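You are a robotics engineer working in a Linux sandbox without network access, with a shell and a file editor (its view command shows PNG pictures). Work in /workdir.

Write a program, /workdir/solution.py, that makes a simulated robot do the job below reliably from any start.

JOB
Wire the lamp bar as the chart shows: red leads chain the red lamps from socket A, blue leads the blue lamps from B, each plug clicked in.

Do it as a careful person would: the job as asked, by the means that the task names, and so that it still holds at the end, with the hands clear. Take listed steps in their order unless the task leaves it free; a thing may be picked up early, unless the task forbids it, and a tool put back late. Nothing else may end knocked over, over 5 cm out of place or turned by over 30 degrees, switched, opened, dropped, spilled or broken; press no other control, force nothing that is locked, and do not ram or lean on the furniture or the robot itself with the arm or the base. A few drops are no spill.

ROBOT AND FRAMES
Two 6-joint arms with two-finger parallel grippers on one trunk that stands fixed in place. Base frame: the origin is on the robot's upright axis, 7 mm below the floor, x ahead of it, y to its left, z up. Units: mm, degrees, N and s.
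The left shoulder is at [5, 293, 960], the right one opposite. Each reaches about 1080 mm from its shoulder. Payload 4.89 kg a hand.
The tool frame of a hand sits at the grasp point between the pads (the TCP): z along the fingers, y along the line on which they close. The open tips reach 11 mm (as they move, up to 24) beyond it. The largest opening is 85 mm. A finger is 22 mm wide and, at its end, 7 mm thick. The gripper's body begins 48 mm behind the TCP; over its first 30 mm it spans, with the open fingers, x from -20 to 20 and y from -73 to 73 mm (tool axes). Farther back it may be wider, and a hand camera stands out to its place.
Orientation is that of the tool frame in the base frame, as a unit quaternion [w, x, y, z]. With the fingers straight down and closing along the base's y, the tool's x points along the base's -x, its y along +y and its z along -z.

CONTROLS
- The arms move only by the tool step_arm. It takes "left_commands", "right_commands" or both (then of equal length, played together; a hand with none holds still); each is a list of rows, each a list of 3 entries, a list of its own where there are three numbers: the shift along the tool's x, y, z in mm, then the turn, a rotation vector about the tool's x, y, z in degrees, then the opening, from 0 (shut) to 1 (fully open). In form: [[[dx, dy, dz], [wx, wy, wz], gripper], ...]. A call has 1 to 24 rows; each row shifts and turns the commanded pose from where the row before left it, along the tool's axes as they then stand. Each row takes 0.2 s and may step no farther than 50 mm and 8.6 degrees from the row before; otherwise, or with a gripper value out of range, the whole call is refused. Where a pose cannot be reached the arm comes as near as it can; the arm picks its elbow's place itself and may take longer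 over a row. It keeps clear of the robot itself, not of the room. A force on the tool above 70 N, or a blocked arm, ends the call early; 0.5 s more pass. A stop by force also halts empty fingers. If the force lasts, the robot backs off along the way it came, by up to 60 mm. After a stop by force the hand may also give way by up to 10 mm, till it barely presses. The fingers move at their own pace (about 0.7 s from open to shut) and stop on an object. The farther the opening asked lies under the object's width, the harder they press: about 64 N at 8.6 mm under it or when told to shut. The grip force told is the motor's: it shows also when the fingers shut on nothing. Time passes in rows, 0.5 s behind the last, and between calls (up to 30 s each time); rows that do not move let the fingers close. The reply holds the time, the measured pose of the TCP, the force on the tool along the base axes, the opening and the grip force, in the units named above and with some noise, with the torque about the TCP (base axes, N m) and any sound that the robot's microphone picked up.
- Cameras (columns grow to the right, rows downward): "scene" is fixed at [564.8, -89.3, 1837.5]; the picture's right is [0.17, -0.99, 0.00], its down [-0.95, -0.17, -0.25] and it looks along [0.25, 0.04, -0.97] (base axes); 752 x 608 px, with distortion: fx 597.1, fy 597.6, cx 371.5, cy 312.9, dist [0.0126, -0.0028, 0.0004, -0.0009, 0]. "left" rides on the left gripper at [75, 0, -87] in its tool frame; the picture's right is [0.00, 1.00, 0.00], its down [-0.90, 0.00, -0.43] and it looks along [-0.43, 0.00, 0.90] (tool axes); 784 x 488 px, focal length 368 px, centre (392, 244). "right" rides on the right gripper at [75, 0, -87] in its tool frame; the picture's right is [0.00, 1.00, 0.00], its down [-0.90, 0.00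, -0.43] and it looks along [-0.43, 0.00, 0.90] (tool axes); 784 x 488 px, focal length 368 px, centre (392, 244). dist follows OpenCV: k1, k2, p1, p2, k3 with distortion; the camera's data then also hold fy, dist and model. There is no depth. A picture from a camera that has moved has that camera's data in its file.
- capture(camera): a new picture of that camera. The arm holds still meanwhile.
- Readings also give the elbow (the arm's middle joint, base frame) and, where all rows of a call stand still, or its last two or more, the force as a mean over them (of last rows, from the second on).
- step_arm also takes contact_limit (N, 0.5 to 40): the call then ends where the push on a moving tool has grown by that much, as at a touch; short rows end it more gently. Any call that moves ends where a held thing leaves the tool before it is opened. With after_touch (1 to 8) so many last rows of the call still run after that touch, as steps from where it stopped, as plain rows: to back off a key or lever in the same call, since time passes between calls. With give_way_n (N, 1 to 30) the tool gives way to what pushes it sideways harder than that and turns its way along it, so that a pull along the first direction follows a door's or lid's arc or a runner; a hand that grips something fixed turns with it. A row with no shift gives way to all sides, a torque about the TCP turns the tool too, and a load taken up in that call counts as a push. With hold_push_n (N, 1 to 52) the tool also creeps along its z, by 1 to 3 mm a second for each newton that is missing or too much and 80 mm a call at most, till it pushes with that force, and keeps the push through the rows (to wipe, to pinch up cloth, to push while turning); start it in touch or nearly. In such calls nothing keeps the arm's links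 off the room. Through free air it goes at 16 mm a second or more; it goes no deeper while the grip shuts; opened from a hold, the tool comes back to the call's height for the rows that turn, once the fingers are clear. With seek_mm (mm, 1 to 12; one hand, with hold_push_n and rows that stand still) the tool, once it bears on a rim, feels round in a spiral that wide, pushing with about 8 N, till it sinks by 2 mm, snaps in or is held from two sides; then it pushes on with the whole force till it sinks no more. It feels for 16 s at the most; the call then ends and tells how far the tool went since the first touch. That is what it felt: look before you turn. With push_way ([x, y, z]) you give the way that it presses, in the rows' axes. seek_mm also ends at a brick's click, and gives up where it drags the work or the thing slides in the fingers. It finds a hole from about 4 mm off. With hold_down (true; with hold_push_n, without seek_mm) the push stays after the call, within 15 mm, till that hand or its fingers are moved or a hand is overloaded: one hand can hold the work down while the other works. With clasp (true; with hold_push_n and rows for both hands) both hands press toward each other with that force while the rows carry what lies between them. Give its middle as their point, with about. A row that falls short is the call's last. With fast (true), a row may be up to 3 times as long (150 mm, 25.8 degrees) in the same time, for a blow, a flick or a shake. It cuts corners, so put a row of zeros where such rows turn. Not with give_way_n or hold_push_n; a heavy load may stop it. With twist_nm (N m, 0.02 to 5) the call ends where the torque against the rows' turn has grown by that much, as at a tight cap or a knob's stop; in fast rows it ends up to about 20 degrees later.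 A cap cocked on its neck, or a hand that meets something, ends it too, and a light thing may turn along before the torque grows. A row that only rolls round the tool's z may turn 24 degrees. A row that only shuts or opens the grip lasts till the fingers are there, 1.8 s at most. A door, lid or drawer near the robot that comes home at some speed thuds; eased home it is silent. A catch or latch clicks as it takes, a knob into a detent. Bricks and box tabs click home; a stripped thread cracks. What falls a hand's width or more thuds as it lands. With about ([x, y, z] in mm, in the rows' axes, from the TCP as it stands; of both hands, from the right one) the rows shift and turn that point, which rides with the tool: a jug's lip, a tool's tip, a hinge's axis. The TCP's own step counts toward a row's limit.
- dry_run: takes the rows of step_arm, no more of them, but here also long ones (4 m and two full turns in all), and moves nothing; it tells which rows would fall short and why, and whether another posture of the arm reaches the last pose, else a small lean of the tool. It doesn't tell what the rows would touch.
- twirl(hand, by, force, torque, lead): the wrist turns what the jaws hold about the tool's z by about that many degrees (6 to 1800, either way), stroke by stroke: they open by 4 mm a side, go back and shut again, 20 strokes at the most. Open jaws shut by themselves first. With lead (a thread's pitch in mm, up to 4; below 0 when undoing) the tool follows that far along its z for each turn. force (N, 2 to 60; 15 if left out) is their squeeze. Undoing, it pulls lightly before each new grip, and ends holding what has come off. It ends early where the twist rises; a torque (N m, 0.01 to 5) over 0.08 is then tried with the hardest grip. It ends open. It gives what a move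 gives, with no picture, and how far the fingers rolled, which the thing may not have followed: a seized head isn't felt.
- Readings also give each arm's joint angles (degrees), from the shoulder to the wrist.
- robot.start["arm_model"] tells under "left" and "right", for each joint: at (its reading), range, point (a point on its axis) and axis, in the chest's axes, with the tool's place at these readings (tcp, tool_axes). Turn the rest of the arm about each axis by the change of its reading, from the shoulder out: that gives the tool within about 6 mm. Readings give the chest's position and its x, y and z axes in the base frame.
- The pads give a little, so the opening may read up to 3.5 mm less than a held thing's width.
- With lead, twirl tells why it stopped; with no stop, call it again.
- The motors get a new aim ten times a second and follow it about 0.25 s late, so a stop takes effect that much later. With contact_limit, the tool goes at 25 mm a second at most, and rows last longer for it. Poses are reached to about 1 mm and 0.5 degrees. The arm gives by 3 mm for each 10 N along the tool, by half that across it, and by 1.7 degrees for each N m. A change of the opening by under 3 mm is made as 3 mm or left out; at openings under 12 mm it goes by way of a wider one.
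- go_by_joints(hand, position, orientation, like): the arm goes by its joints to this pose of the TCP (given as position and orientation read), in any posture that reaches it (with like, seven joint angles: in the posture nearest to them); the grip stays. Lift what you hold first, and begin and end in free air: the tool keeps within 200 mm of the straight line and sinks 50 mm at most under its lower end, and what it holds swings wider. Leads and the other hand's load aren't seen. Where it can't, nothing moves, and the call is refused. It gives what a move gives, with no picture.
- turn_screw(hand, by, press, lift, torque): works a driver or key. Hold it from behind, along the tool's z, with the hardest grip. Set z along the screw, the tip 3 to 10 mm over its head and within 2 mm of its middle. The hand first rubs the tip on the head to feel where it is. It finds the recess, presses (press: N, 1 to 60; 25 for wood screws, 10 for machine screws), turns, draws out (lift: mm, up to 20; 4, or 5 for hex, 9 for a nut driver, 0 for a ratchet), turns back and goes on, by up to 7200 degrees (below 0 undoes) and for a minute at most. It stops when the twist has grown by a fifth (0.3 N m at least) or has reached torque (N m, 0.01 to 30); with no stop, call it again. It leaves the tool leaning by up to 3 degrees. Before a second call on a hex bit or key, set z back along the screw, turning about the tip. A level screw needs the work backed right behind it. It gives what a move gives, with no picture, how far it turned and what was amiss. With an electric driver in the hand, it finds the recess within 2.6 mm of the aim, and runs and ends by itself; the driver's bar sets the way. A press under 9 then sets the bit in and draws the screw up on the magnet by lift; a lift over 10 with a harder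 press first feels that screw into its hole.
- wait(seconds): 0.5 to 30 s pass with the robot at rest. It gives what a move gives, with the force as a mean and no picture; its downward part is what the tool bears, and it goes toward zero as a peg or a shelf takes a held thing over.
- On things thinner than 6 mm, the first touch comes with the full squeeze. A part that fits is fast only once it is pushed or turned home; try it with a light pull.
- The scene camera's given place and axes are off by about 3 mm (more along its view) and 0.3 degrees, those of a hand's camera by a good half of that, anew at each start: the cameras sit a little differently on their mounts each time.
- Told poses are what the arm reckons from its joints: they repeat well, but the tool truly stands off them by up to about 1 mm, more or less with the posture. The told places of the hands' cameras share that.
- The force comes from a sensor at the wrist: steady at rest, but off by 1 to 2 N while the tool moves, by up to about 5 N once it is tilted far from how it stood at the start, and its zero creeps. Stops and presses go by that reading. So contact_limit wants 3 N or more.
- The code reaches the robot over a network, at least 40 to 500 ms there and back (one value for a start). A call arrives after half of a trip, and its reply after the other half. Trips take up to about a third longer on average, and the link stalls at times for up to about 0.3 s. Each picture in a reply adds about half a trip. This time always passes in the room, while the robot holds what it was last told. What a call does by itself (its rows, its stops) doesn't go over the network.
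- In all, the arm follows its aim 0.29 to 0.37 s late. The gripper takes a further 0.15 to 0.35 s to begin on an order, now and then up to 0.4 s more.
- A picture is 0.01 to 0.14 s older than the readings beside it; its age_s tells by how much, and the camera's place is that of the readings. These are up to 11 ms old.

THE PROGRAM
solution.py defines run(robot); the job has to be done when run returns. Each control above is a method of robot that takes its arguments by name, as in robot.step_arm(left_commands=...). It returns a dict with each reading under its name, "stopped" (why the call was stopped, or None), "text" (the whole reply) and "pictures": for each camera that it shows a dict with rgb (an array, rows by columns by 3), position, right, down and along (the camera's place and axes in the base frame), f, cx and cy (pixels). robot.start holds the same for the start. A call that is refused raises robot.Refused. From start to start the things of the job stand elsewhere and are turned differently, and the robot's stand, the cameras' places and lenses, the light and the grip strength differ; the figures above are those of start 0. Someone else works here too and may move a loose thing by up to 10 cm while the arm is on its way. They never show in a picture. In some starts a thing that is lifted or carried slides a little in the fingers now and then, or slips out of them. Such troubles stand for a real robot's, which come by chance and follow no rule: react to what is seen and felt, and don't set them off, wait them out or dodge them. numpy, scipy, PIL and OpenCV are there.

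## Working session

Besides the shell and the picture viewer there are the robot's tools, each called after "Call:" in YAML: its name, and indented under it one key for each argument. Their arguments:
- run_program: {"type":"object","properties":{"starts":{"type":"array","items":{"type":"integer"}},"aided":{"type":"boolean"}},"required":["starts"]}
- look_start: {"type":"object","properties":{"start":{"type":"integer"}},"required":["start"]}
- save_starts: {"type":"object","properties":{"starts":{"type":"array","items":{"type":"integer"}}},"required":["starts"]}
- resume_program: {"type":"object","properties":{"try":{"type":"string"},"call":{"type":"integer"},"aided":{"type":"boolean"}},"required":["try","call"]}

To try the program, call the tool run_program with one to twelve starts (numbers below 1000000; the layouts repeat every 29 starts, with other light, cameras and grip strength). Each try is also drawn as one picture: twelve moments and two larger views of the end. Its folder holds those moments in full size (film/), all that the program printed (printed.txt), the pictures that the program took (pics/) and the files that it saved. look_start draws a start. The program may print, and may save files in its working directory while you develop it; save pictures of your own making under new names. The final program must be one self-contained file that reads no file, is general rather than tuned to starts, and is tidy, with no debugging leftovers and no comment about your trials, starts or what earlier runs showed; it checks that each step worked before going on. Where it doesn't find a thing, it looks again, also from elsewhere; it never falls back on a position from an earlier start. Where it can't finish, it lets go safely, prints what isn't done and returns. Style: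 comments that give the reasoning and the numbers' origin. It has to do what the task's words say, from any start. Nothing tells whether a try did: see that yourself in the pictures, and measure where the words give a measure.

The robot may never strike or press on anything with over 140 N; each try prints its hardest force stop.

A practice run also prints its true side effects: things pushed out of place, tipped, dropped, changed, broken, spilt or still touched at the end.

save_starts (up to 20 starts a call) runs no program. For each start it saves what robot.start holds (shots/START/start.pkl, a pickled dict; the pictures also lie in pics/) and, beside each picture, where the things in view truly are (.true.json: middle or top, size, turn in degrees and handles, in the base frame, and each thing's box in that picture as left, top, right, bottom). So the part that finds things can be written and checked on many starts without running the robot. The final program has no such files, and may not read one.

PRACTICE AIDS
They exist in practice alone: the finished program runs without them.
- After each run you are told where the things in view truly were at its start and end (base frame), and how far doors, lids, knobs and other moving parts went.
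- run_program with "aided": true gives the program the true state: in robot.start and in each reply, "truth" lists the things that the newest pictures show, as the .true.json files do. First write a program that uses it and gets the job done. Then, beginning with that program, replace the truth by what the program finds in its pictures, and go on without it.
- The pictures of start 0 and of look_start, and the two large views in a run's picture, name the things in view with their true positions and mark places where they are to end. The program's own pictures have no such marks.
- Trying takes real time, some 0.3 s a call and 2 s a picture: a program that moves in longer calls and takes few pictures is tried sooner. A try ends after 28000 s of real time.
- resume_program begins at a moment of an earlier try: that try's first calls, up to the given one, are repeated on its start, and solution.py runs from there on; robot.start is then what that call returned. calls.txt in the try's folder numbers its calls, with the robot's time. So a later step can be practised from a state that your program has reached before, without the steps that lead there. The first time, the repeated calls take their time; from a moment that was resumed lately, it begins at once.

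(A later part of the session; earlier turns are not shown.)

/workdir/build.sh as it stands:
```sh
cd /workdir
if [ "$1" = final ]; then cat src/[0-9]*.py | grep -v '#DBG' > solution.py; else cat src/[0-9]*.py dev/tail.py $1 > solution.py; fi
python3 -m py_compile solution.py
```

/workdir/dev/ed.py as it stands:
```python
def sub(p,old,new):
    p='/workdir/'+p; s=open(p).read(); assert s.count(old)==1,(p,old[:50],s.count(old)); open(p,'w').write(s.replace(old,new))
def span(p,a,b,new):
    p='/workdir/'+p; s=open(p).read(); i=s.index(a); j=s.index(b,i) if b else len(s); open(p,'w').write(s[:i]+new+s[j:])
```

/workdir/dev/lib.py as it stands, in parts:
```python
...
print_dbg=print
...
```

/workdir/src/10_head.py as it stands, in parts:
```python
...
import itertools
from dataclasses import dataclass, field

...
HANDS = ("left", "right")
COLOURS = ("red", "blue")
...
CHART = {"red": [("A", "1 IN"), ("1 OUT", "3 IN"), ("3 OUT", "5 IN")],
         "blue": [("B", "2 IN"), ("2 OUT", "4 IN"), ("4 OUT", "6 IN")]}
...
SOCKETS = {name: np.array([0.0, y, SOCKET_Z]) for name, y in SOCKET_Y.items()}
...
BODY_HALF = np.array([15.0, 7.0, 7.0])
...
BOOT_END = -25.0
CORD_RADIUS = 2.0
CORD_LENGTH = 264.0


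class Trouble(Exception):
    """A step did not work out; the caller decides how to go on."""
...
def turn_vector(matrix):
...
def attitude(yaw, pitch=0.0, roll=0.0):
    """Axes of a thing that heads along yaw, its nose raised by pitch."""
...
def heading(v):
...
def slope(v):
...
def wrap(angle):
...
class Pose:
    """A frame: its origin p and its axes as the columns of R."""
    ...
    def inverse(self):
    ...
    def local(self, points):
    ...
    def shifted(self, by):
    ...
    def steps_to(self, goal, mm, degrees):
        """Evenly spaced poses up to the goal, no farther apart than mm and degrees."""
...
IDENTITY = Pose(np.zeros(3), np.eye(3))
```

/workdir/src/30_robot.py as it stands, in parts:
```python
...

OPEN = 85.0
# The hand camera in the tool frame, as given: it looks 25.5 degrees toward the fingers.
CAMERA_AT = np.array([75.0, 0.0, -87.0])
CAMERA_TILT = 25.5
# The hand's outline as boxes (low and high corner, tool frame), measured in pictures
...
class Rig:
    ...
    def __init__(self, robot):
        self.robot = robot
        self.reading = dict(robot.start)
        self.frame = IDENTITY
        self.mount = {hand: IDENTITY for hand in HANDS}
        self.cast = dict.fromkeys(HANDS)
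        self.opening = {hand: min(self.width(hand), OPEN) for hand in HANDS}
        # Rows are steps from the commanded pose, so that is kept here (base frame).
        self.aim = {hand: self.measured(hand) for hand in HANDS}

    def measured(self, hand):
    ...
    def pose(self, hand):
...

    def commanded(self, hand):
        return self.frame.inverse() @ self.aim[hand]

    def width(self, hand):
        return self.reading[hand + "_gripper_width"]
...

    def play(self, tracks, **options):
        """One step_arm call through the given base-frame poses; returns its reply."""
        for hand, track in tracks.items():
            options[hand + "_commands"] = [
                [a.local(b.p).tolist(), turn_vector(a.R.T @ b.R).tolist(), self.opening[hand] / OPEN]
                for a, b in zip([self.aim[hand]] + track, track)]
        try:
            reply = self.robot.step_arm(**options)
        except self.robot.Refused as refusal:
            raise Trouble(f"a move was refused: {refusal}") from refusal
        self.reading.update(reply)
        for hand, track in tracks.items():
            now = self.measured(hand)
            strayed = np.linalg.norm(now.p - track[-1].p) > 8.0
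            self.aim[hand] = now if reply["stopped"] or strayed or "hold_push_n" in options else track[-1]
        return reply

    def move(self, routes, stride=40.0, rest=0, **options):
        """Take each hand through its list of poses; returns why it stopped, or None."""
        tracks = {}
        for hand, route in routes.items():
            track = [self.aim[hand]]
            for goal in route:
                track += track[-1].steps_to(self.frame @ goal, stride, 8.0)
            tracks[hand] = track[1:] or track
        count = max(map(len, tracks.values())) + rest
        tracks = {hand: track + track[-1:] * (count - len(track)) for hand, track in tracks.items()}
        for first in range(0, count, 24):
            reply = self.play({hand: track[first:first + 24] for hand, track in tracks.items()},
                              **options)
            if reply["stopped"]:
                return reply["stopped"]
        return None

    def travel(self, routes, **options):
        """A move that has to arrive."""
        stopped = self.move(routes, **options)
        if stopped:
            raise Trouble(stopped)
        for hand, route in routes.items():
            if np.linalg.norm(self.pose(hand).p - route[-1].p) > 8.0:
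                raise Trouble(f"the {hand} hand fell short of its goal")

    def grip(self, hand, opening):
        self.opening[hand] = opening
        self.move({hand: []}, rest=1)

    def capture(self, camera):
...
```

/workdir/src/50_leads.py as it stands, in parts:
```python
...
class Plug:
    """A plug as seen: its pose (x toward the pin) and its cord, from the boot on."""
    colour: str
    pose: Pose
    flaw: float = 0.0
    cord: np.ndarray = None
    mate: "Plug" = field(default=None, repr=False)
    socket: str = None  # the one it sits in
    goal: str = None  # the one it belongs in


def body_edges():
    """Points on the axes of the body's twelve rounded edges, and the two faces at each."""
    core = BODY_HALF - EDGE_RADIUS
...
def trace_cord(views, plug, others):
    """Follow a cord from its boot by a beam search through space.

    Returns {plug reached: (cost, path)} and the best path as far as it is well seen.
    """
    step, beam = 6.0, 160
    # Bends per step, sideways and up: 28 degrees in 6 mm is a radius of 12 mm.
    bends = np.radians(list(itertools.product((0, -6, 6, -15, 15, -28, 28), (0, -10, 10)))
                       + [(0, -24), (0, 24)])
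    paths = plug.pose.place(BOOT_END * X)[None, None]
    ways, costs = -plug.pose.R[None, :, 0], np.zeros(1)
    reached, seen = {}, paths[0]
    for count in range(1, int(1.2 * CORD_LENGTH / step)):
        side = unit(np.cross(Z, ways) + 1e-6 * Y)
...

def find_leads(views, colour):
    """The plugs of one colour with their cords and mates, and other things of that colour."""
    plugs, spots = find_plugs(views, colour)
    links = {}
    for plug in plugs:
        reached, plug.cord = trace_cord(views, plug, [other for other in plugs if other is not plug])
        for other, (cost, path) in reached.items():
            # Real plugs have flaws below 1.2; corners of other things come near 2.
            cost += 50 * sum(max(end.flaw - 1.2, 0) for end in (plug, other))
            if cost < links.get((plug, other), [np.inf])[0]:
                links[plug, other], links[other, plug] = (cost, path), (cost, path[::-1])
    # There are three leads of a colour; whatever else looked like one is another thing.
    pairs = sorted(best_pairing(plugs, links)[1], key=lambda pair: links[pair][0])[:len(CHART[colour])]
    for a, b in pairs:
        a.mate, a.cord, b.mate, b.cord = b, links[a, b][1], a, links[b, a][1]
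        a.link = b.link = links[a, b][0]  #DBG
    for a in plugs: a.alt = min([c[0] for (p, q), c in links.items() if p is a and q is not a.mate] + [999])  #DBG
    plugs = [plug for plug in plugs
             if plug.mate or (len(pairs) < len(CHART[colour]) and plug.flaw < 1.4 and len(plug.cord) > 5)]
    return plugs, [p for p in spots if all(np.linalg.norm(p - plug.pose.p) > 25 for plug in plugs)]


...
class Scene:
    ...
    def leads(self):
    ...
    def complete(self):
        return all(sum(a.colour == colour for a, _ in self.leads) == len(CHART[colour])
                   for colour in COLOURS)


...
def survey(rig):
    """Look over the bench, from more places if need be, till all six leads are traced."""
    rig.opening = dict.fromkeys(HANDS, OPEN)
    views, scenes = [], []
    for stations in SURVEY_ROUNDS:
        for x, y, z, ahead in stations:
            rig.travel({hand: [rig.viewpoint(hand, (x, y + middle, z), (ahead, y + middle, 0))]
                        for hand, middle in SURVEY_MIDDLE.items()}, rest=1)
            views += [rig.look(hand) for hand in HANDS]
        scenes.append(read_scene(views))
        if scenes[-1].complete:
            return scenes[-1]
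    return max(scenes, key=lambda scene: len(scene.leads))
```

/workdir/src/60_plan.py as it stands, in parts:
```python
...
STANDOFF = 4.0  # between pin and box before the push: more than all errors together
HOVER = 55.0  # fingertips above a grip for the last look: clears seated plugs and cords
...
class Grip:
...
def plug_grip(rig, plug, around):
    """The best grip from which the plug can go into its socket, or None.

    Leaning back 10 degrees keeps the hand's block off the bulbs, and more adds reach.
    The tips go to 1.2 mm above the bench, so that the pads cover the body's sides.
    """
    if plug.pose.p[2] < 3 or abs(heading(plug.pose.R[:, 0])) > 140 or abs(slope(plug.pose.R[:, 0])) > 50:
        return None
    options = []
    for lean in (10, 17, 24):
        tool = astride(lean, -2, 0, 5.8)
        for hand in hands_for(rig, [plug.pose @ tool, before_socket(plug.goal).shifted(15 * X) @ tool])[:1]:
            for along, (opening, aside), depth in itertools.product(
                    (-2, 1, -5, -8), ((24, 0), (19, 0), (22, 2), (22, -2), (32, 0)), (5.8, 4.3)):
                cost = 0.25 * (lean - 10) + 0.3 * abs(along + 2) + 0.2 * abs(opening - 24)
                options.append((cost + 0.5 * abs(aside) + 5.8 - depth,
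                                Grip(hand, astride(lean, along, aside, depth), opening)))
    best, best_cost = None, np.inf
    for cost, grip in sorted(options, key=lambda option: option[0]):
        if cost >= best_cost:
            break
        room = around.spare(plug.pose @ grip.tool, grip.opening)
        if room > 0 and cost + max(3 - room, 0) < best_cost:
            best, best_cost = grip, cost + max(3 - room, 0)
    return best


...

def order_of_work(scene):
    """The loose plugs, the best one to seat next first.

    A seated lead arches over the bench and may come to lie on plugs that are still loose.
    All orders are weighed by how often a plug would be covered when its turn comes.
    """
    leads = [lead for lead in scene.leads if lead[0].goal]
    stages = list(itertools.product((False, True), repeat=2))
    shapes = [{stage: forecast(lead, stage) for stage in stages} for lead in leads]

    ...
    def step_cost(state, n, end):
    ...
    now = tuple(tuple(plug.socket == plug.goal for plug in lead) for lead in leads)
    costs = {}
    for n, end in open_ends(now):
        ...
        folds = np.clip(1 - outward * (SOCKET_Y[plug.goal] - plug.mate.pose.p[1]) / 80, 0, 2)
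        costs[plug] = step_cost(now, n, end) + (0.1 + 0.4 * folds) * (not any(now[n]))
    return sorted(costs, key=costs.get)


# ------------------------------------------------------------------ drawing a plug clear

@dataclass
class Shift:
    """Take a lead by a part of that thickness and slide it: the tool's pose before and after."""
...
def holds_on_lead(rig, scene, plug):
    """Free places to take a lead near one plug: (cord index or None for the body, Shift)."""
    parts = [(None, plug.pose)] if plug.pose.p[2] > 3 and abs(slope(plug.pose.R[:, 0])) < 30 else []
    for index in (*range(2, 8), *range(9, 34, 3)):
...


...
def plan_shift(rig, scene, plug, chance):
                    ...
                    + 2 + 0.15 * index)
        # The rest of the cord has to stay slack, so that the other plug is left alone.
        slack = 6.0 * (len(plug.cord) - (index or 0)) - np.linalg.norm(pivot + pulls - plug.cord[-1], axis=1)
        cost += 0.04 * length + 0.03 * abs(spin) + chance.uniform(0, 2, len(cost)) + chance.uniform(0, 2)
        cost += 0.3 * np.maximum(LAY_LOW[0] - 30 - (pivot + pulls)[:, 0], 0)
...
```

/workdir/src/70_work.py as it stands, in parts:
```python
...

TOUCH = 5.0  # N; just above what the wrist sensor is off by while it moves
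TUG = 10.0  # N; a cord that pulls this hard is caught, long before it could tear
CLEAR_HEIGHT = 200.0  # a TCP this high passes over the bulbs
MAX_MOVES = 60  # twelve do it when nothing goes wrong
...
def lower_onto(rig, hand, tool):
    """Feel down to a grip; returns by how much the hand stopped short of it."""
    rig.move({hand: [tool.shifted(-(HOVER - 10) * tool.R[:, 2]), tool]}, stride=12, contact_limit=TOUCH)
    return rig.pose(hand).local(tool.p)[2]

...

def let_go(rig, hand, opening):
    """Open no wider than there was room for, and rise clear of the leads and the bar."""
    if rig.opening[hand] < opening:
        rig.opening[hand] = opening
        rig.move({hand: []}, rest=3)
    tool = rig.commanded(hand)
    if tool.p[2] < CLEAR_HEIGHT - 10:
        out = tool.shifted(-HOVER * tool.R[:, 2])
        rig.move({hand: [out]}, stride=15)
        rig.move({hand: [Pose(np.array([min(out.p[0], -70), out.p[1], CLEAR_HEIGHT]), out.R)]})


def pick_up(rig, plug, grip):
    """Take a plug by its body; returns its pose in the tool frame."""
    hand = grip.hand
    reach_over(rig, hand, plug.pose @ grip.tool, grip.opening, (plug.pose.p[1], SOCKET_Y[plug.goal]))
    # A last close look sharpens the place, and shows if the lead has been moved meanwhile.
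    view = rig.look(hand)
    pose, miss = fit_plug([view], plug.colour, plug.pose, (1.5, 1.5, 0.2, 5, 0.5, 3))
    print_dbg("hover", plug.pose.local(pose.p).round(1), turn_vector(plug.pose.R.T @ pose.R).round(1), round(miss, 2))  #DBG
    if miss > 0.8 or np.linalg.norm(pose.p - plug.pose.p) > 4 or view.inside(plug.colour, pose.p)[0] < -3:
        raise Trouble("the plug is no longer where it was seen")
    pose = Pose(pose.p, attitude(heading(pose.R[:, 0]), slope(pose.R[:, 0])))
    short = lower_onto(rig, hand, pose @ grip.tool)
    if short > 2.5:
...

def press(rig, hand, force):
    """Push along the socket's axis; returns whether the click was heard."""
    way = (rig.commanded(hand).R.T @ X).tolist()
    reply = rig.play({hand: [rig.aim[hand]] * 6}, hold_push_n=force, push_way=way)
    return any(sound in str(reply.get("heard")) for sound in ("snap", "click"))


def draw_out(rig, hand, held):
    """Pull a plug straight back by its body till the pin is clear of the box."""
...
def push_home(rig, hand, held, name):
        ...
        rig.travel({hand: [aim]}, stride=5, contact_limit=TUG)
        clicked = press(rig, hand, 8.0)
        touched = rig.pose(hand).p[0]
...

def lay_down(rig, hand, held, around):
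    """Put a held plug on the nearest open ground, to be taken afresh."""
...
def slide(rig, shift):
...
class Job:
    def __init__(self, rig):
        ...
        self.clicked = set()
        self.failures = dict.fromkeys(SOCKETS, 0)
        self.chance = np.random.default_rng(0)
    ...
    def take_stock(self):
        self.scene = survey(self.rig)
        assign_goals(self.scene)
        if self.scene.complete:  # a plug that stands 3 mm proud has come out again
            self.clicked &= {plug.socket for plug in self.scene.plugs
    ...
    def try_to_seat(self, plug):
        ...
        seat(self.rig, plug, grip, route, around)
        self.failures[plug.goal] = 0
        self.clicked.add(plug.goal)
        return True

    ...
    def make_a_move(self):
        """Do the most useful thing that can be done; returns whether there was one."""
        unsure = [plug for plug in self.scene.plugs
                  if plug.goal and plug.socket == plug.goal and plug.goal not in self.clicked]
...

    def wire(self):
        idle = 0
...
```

```bash
cd /workdir/dev && python3 - <<'E'
from ed import *
sub('src/30_robot.py','''        # Rows are steps from the commanded pose, so that is kept here (base frame).
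        self.aim = {hand: self.measured(hand) for hand in HANDS}
''','''        self.wary = False
''')
sub('src/30_robot.py','''    def commanded(self, hand):
        return self.frame.inverse() @ self.aim[hand]

''','')
sub('src/30_robot.py','OPEN = 85.0\n','''OPEN = 85.0
TOUCH = 5.0  # N; just above what the wrist sensor is off by while it moves
TUG = 10.0  # N; a cord that pulls this hard is caught, long before it could tear
''')
span('src/30_robot.py','    def play(','    def travel(','''    def play(self, tracks, **options):
        """One step_arm call that steps from pose to pose of each track; returns its reply."""
        for hand, track in tracks.items():
            options[hand + "_commands"] = [
                [a.local(b.p).tolist(), turn_vector(a.R.T @ b.R).tolist(), self.opening[hand] / OPEN]
                for a, b in zip(track, track[1:])]
        try:
            reply = self.robot.step_arm(**options)
        except self.robot.Refused as refusal:
            raise Trouble(f"a move was refused: {refusal}") from refusal
        self.reading.update(reply)
        return reply

    def move(self, routes, stride=40.0, rest=0, limit=None):
        """Take each hand through its list of poses; returns why it stopped, or None.

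        With a limit (N) the move is slow and ends at a touch. Once a free move has met
        something, all moves get one for as long as the rig is wary.
        """
        tracks = {}
        for hand, route in routes.items():
            tracks[hand] = [self.pose(hand)]
            for goal in route:
                tracks[hand] += tracks[hand][-1].steps_to(goal, stride, 8.0)
        rows = max(map(len, tracks.values())) - 1 + rest
        tracks = {hand: track + track[-1:] * (rows + 1 - len(track)) for hand, track in tracks.items()}
        options = {"contact_limit": limit or TUG} if limit or self.wary else {}
        for first in range(0, rows, 24):
            part = {hand: track[first:first + 25] for hand, track in tracks.items()}
            stopped = self.play(part, **options)["stopped"]
            if stopped:
                self.wary |= not options
                return stopped
        return None

''')
sub('src/30_robot.py','''        self.opening[hand] = opening
        self.move({hand: []}, rest=1)
''','''        self.opening[hand] = opening
        self.play({hand: [IDENTITY] * 2})
''')

# ---- leads
span('src/50_leads.py','    plugs = [plug for plug in plugs\n','    return plugs, [p for p in spots','''    singles = [plug for plug in plugs if not plug.mate and plug.flaw < 1.4 and len(plug.cord) > 5]
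    plugs = [plug for plug in plugs if plug.mate] + complete_leads(singles, len(CHART[colour]) - len(pairs))
''')
sub('src/50_leads.py','def find_leads(','''def complete_leads(singles, lacking):
    """Make the lacking leads from plugs whose cords run out of sight; returns all their plugs."""
    if lacking == 0:
        return []
    if lacking == 1 and len(singles) == 2:  # these two can only belong together
        a, b = singles
        half = int(CORD_LENGTH / CORD_STEP / 2)
        a.cord = np.vstack([a.cord[:half], b.cord[:half][::-1]])
        a.mate, b.mate, b.cord = b, a, a.cord[::-1]
    elif len(singles) <= lacking:
        # A cord seen for most of its length ends at a covered plug.
        for plug in [plug for plug in singles if len(plug.cord) * CORD_STEP > 0.7 * CORD_LENGTH]:
            axes = attitude(heading(plug.cord[-1] - plug.cord[-5]))
            unseen = CORD_LENGTH - CORD_STEP * (len(plug.cord) - 1)
            place = (plug.cord[-1] + (unseen - BOOT_END) * axes[:, 0]) * [1, 1, 0] + BODY_HALF[2] * Z
            plug.mate = Plug(plug.colour, Pose(place, axes), cord=plug.cord[::-1], mate=plug, seen=False)
            singles = singles + [plug.mate]
    return singles


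def find_leads(''')
sub('src/50_leads.py','''    goal: str = None  # the one it belongs in
''','''    goal: str = None  # the one it belongs in
    seen: bool = True  # else only its cord tells where it is
    traced: bool = False  # its cord was followed all the way to its mate
    alt = 999  #DBG
''')
sub('src/50_leads.py','''        a.link = b.link''','''        a.traced = b.traced = True
        a.link = b.link''')
sub('src/50_leads.py','''        return all(sum(a.colour == colour for a, _ in self.leads) == len(CHART[colour])
                   for colour in COLOURS)''','''        return sum(plug.traced for plug in self.plugs) == len(SOCKETS)''')
sub('src/50_leads.py','''    return max(scenes, key=lambda scene: len(scene.leads))''','''    return max(scenes, key=lambda scene: sum(plug.seen + plug.traced for plug in scene.plugs))''')
sub('src/50_leads.py','step, beam = 6.0, 160','step, beam = CORD_STEP, 160')
sub('src/10_head.py','CORD_LENGTH = 264.0\n','CORD_LENGTH = 264.0\nCORD_STEP = 6.0  # between the points of a traced cord\n')

# ---- plan
sub('src/60_plan.py','(-2, 1, -5, -8)','(-2, 0, -5, -8)')
sub('src/60_plan.py','''    if plug.pose.p[2] < 3 or abs(heading(plug.pose.R[:, 0])) > 140 or abs(slope(plug.pose.R[:, 0])) > 50:''','''    axis = plug.pose.R[:, 0]
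    if not plug.seen or plug.pose.p[2] < 3 or abs(heading(axis)) > 140 or abs(slope(axis)) > 50:''')
sub('src/60_plan.py','def order_of_work(','''def lies_on(upper, lower):
    """Whether one stretch of cord crosses over another, resting on it."""
    apart = upper[:, None] - lower
    return bool(np.any((np.linalg.norm(apart[..., :2], axis=-1) < 4.5) & (abs(apart[..., 2] - 4.5) < 3.5)))


def order_of_work(''')
span('src/60_plan.py','        costs[plug] = step_cost','\n\n# ---','''        costs[plug] = step_cost(now, n, end) + (0.1 + 0.4 * folds) * (not any(now[n]))
        # What lies on top goes first, or it would be lifted and carried off too.
        half = len(plug.cord) // 2
        costs[plug] += lies_on(plug.cord[half + 4:], plug.cord[:half - 4])
        costs[plug] += sum(0.5 * lies_on(other.cord, plug.cord)
                           for m, (other, _) in enumerate(leads) if m != n and not all(now[m]))
    return costs
''')
sub('src/60_plan.py','''The loose plugs, the best one to seat next first.''','''For each loose plug, about how many extra moves it would cost to seat it next.''')
sub('src/60_plan.py','''    parts = [(None, plug.pose)] if plug.pose.p[2] > 3 and abs(slope(plug.pose.R[:, 0])) < 30 else []''','''    lying = plug.seen and plug.pose.p[2] > 3 and abs(slope(plug.pose.R[:, 0])) < 30
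    parts = [(None, plug.pose)] if lying else []''')
span('src/60_plan.py','        # The rest of the cord has to stay slack','        cost += 0.04 * length','''        # The rest of the cord has to stay slack, so that the other plug is left alone. Bends
        # under 30 mm in radius at its ends would spring open and fling the plug about.
        chord = plug.cord[-1] - pivot - pulls
        slack = CORD_STEP * (len(plug.cord) - (index or 0)) - np.linalg.norm(chord, axis=1)
        ways = heading(plug.cord[(index or 0) + 2] - pivot) + spin, heading(plug.cord[-1] - plug.cord[-3])
        bends = [np.radians(abs(wrap(way - heading(chord)))) for way in ways]
        cost += 0.15 * np.maximum(30 * sum(bend - np.sin(bend) for bend in bends) - slack, 0)
''')

# ---- work
span('src/70_work.py','TOUCH = 5.0','CLEAR_HEIGHT =','')
span('src/70_work.py','def let_go','def pick_up','''def let_go(rig, hand, opening):
    """Open no wider than there was room for, and rise clear of the leads and the bar.

    A bent cord can stay wedged between the pads, so they open wide once they are above
    the other leads. Should one still pull, the hand sinks again and turns to shed it.
    """
    if rig.opening[hand] < opening:
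        rig.grip(hand, opening)
    low = rig.pose(hand)
    if low.p[2] > CLEAR_HEIGHT - 10:
        return
    out = low.shifted(-np.clip(100 - low.p[2], 0, HOVER) * low.R[:, 2])
    rig.move({hand: [out]}, stride=15, limit=TUG)
    rig.grip(hand, 60.0)
    for twist in (0, 25, -25):
        above = Pose(np.array([min(out.p[0], -70), out.p[1], CLEAR_HEIGHT]), attitude(twist) @ out.R)
        if not rig.move({hand: [above]}, limit=TUG):
            return
        rig.move({hand: [out]}, limit=TUG)
        rig.grip(hand, OPEN)
    rig.wary = True


''')
span('src/70_work.py','def press(','def draw_out','''def press(rig, hand, force):
    """Push along the socket's axis; returns whether the click was heard."""
    way = (rig.pose(hand).R.T @ X).tolist()
    reply = rig.play({hand: [IDENTITY] * 7}, hold_push_n=force, push_way=way)
    return any(sound in str(reply.get("heard")) for sound in ("snap", "click"))


''')
span('src/70_work.py','        clicked = press(rig, hand, 8.0)','def lay_down','''        clicked, sunk = press(rig, hand, 8.0), 0.0
        touched = rig.pose(hand).p[0]
        for force in (20.0, 35.0, 52.0):  # the stiffest push fits take 49 N
            # On the box's face the pin gives by 0.7 mm at most: no harder push there.
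            if not clicked and (force < 50 or sunk > 1.1):
                clicked = press(rig, hand, force)
                sunk = rig.pose(hand).p[0] - touched
                last = force  #DBG
        print_dbg("pressed", name, clicked, locals().get("last"), "sunk", round(sunk, 1), "off", (rig.pose(hand).p - aim.p).round(1))  #DBG
        entered = rig.pose(hand).p[0] - aim.p[0] > STANDOFF + 6
        press(rig, hand, 2.0)  # the strained arm would else spring forward when let go
        if clicked:
            return
        draw_out(rig, hand, held)
        if entered:  # the aim was right, so the grip is at fault
            break
    raise Trouble(f"no click at socket {name}")


''')
s=open('/workdir/src/70_work.py').read().replace('contact_limit=','limit=').replace('rig.commanded(','rig.pose(')
open('/workdir/src/70_work.py','w').write(s)
sub('src/70_work.py','''        self.scene = survey(self.rig)
''','''        self.scene = survey(self.rig)
        self.rig.wary = False  # both hands have just moved freely
''')
span('src/70_work.py','        unsure = [plug','    def wire(','''        costs = order_of_work(self.scene)
        costs.update({plug: -1.0 for plug in self.scene.plugs
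                      if plug.goal and plug.socket == plug.goal and plug.goal not in self.clicked})
        # Freeing a plug is one move more, and a failed try makes other things go first.
        moves = [(cost + 0.7 * self.failures[plug.goal], self.try_to_seat, plug) for plug, cost in costs.items()]
        moves += [(cost + 1.1 + 0.5 * self.slides[plug.goal], self.try_to_free, plug) for plug, cost in costs.items()]
        moves += [(np.inf, self.try_to_free, plug) for plug in self.scene.plugs if not plug.goal]
        return any(attempt(plug) for _, attempt, plug in sorted(moves, key=lambda move: move[0]))

''')
sub('src/70_work.py','''            self.failures[plug.goal] = 0
            slide(''','''            self.failures[plug.goal] = 0
            self.slides[plug.goal] += 1
            slide(''')
sub('src/70_work.py','self.failures = dict.fromkeys(SOCKETS, 0)','self.failures, self.slides = Counter(), Counter()')
sub('src/10_head.py','from dataclasses','from collections import Counter\nfrom dataclasses')
E
cd .. && sh build.sh && cd dev && python3 a.py | cut -c1-220
```

```text
0 12 True 8 [4.3 0.1 0.4] flaw 0.84 link 24 ['1 OUT', '3 IN', '3 OUT', '5 IN(X)', 'A', '1 IN', '4 IN', '2 OUT', '2 IN', 'B', '4 OUT', '6 IN']
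1 12 True 7 [4.3 0.1 0.4] flaw 0.6 link 15 ['A', '1 IN', '1 OUT', '3 IN', '5 IN', '3 OUT(X)', '2 IN', 'B', '4 OUT', '6 IN', '2 OUT', '4 IN(X)']
4 12 True 6 [4.3 0.1 0.3] flaw 0.75 link 18 ['1 IN', 'A(X)', '1 OUT', '3 IN', '3 OUT', '5 IN', '2 OUT', '4 IN', 'B', '2 IN', '6 IN', '4 OUT']
6 12 True 6 [4.3 0.1 0.3] flaw 0.72 link 7 ['A', '1 IN', '3 OUT', '5 IN', '3 IN', '1 OUT', '4 OUT', '6 IN', '2 OUT(X)', '4 IN(X)', '2 IN', 'B']
7 12 True 6 [4.3 0.1 0.3] flaw 0.61 link 11 ['5 IN', '3 OUT', 'A', '1 IN', '3 IN', '1 OUT', '2 OUT', '4 IN', '4 OUT', '6 IN', 'B', '2 IN']
shift 10.2 [ -62. -625.    5.] [160.  55. -35.]
shift 11.9 [ -20. -668.    3.] [160. 140.   0.]
21 12 True 7 [4.3 0.1 1.4] flaw 0.61 link 14 ['A', '1 IN', '3 OUT', '5 IN', '1 OUT', '3 IN', '4 OUT(X)', '6 IN(X)', '4 IN', '2 OUT', '2 IN', 'B']
26 12 True 5 [4.2 0.1 0.3] flaw 0.69 link 26 ['1 IN', 'A', '3 OUT', '5 IN', '1 OUT', '3 IN', '6 IN', '4 OUT', '2 IN', 'B', '4 IN', '2 OUT']
28 12 False 5 [4.5 0.1 0.6] flaw 0.61 link 10 ['3 IN(X)', '1 OUT', '3 OUT', '5 IN', '1 IN', 'A', '6 IN(X)', '4 OUT', '4 IN', '2 OUT', '2 IN(X)', 'B(X)']
[[-12.15   0.    -5.8 ]
 [  9.52   0.    -1.98]]
[[-0.98  0.   -0.17]
 [ 0.    1.    0.  ]
 [ 0.17  0.   -0.98]] [[-0.98  0.   -0.17]
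 [ 0.    1.    0.  ]
 [ 0.17  0.   -0.98]]
```

```bash
cd /workdir/dev && python3 - <<'E'
from ed import *
sub('src/70_work.py','''    out = low.shifted(-np.clip(100 - low.p[2], 0, HOVER) * low.R[:, 2])
    rig.move({hand: [out]}, stride=15, limit=TUG)
''','''    up = low.shifted(-np.clip(90 - low.p[2], 0, HOVER) * low.R[:, 2])
    out = up.shifted(min(-50 - up.p[0], 0) * X)  # room for the open hand beside the bulbs
    rig.move({hand: [up, out]}, stride=15, limit=TUG)
''')
E
cd .. && sh build.sh
```

```text
(no output)
```

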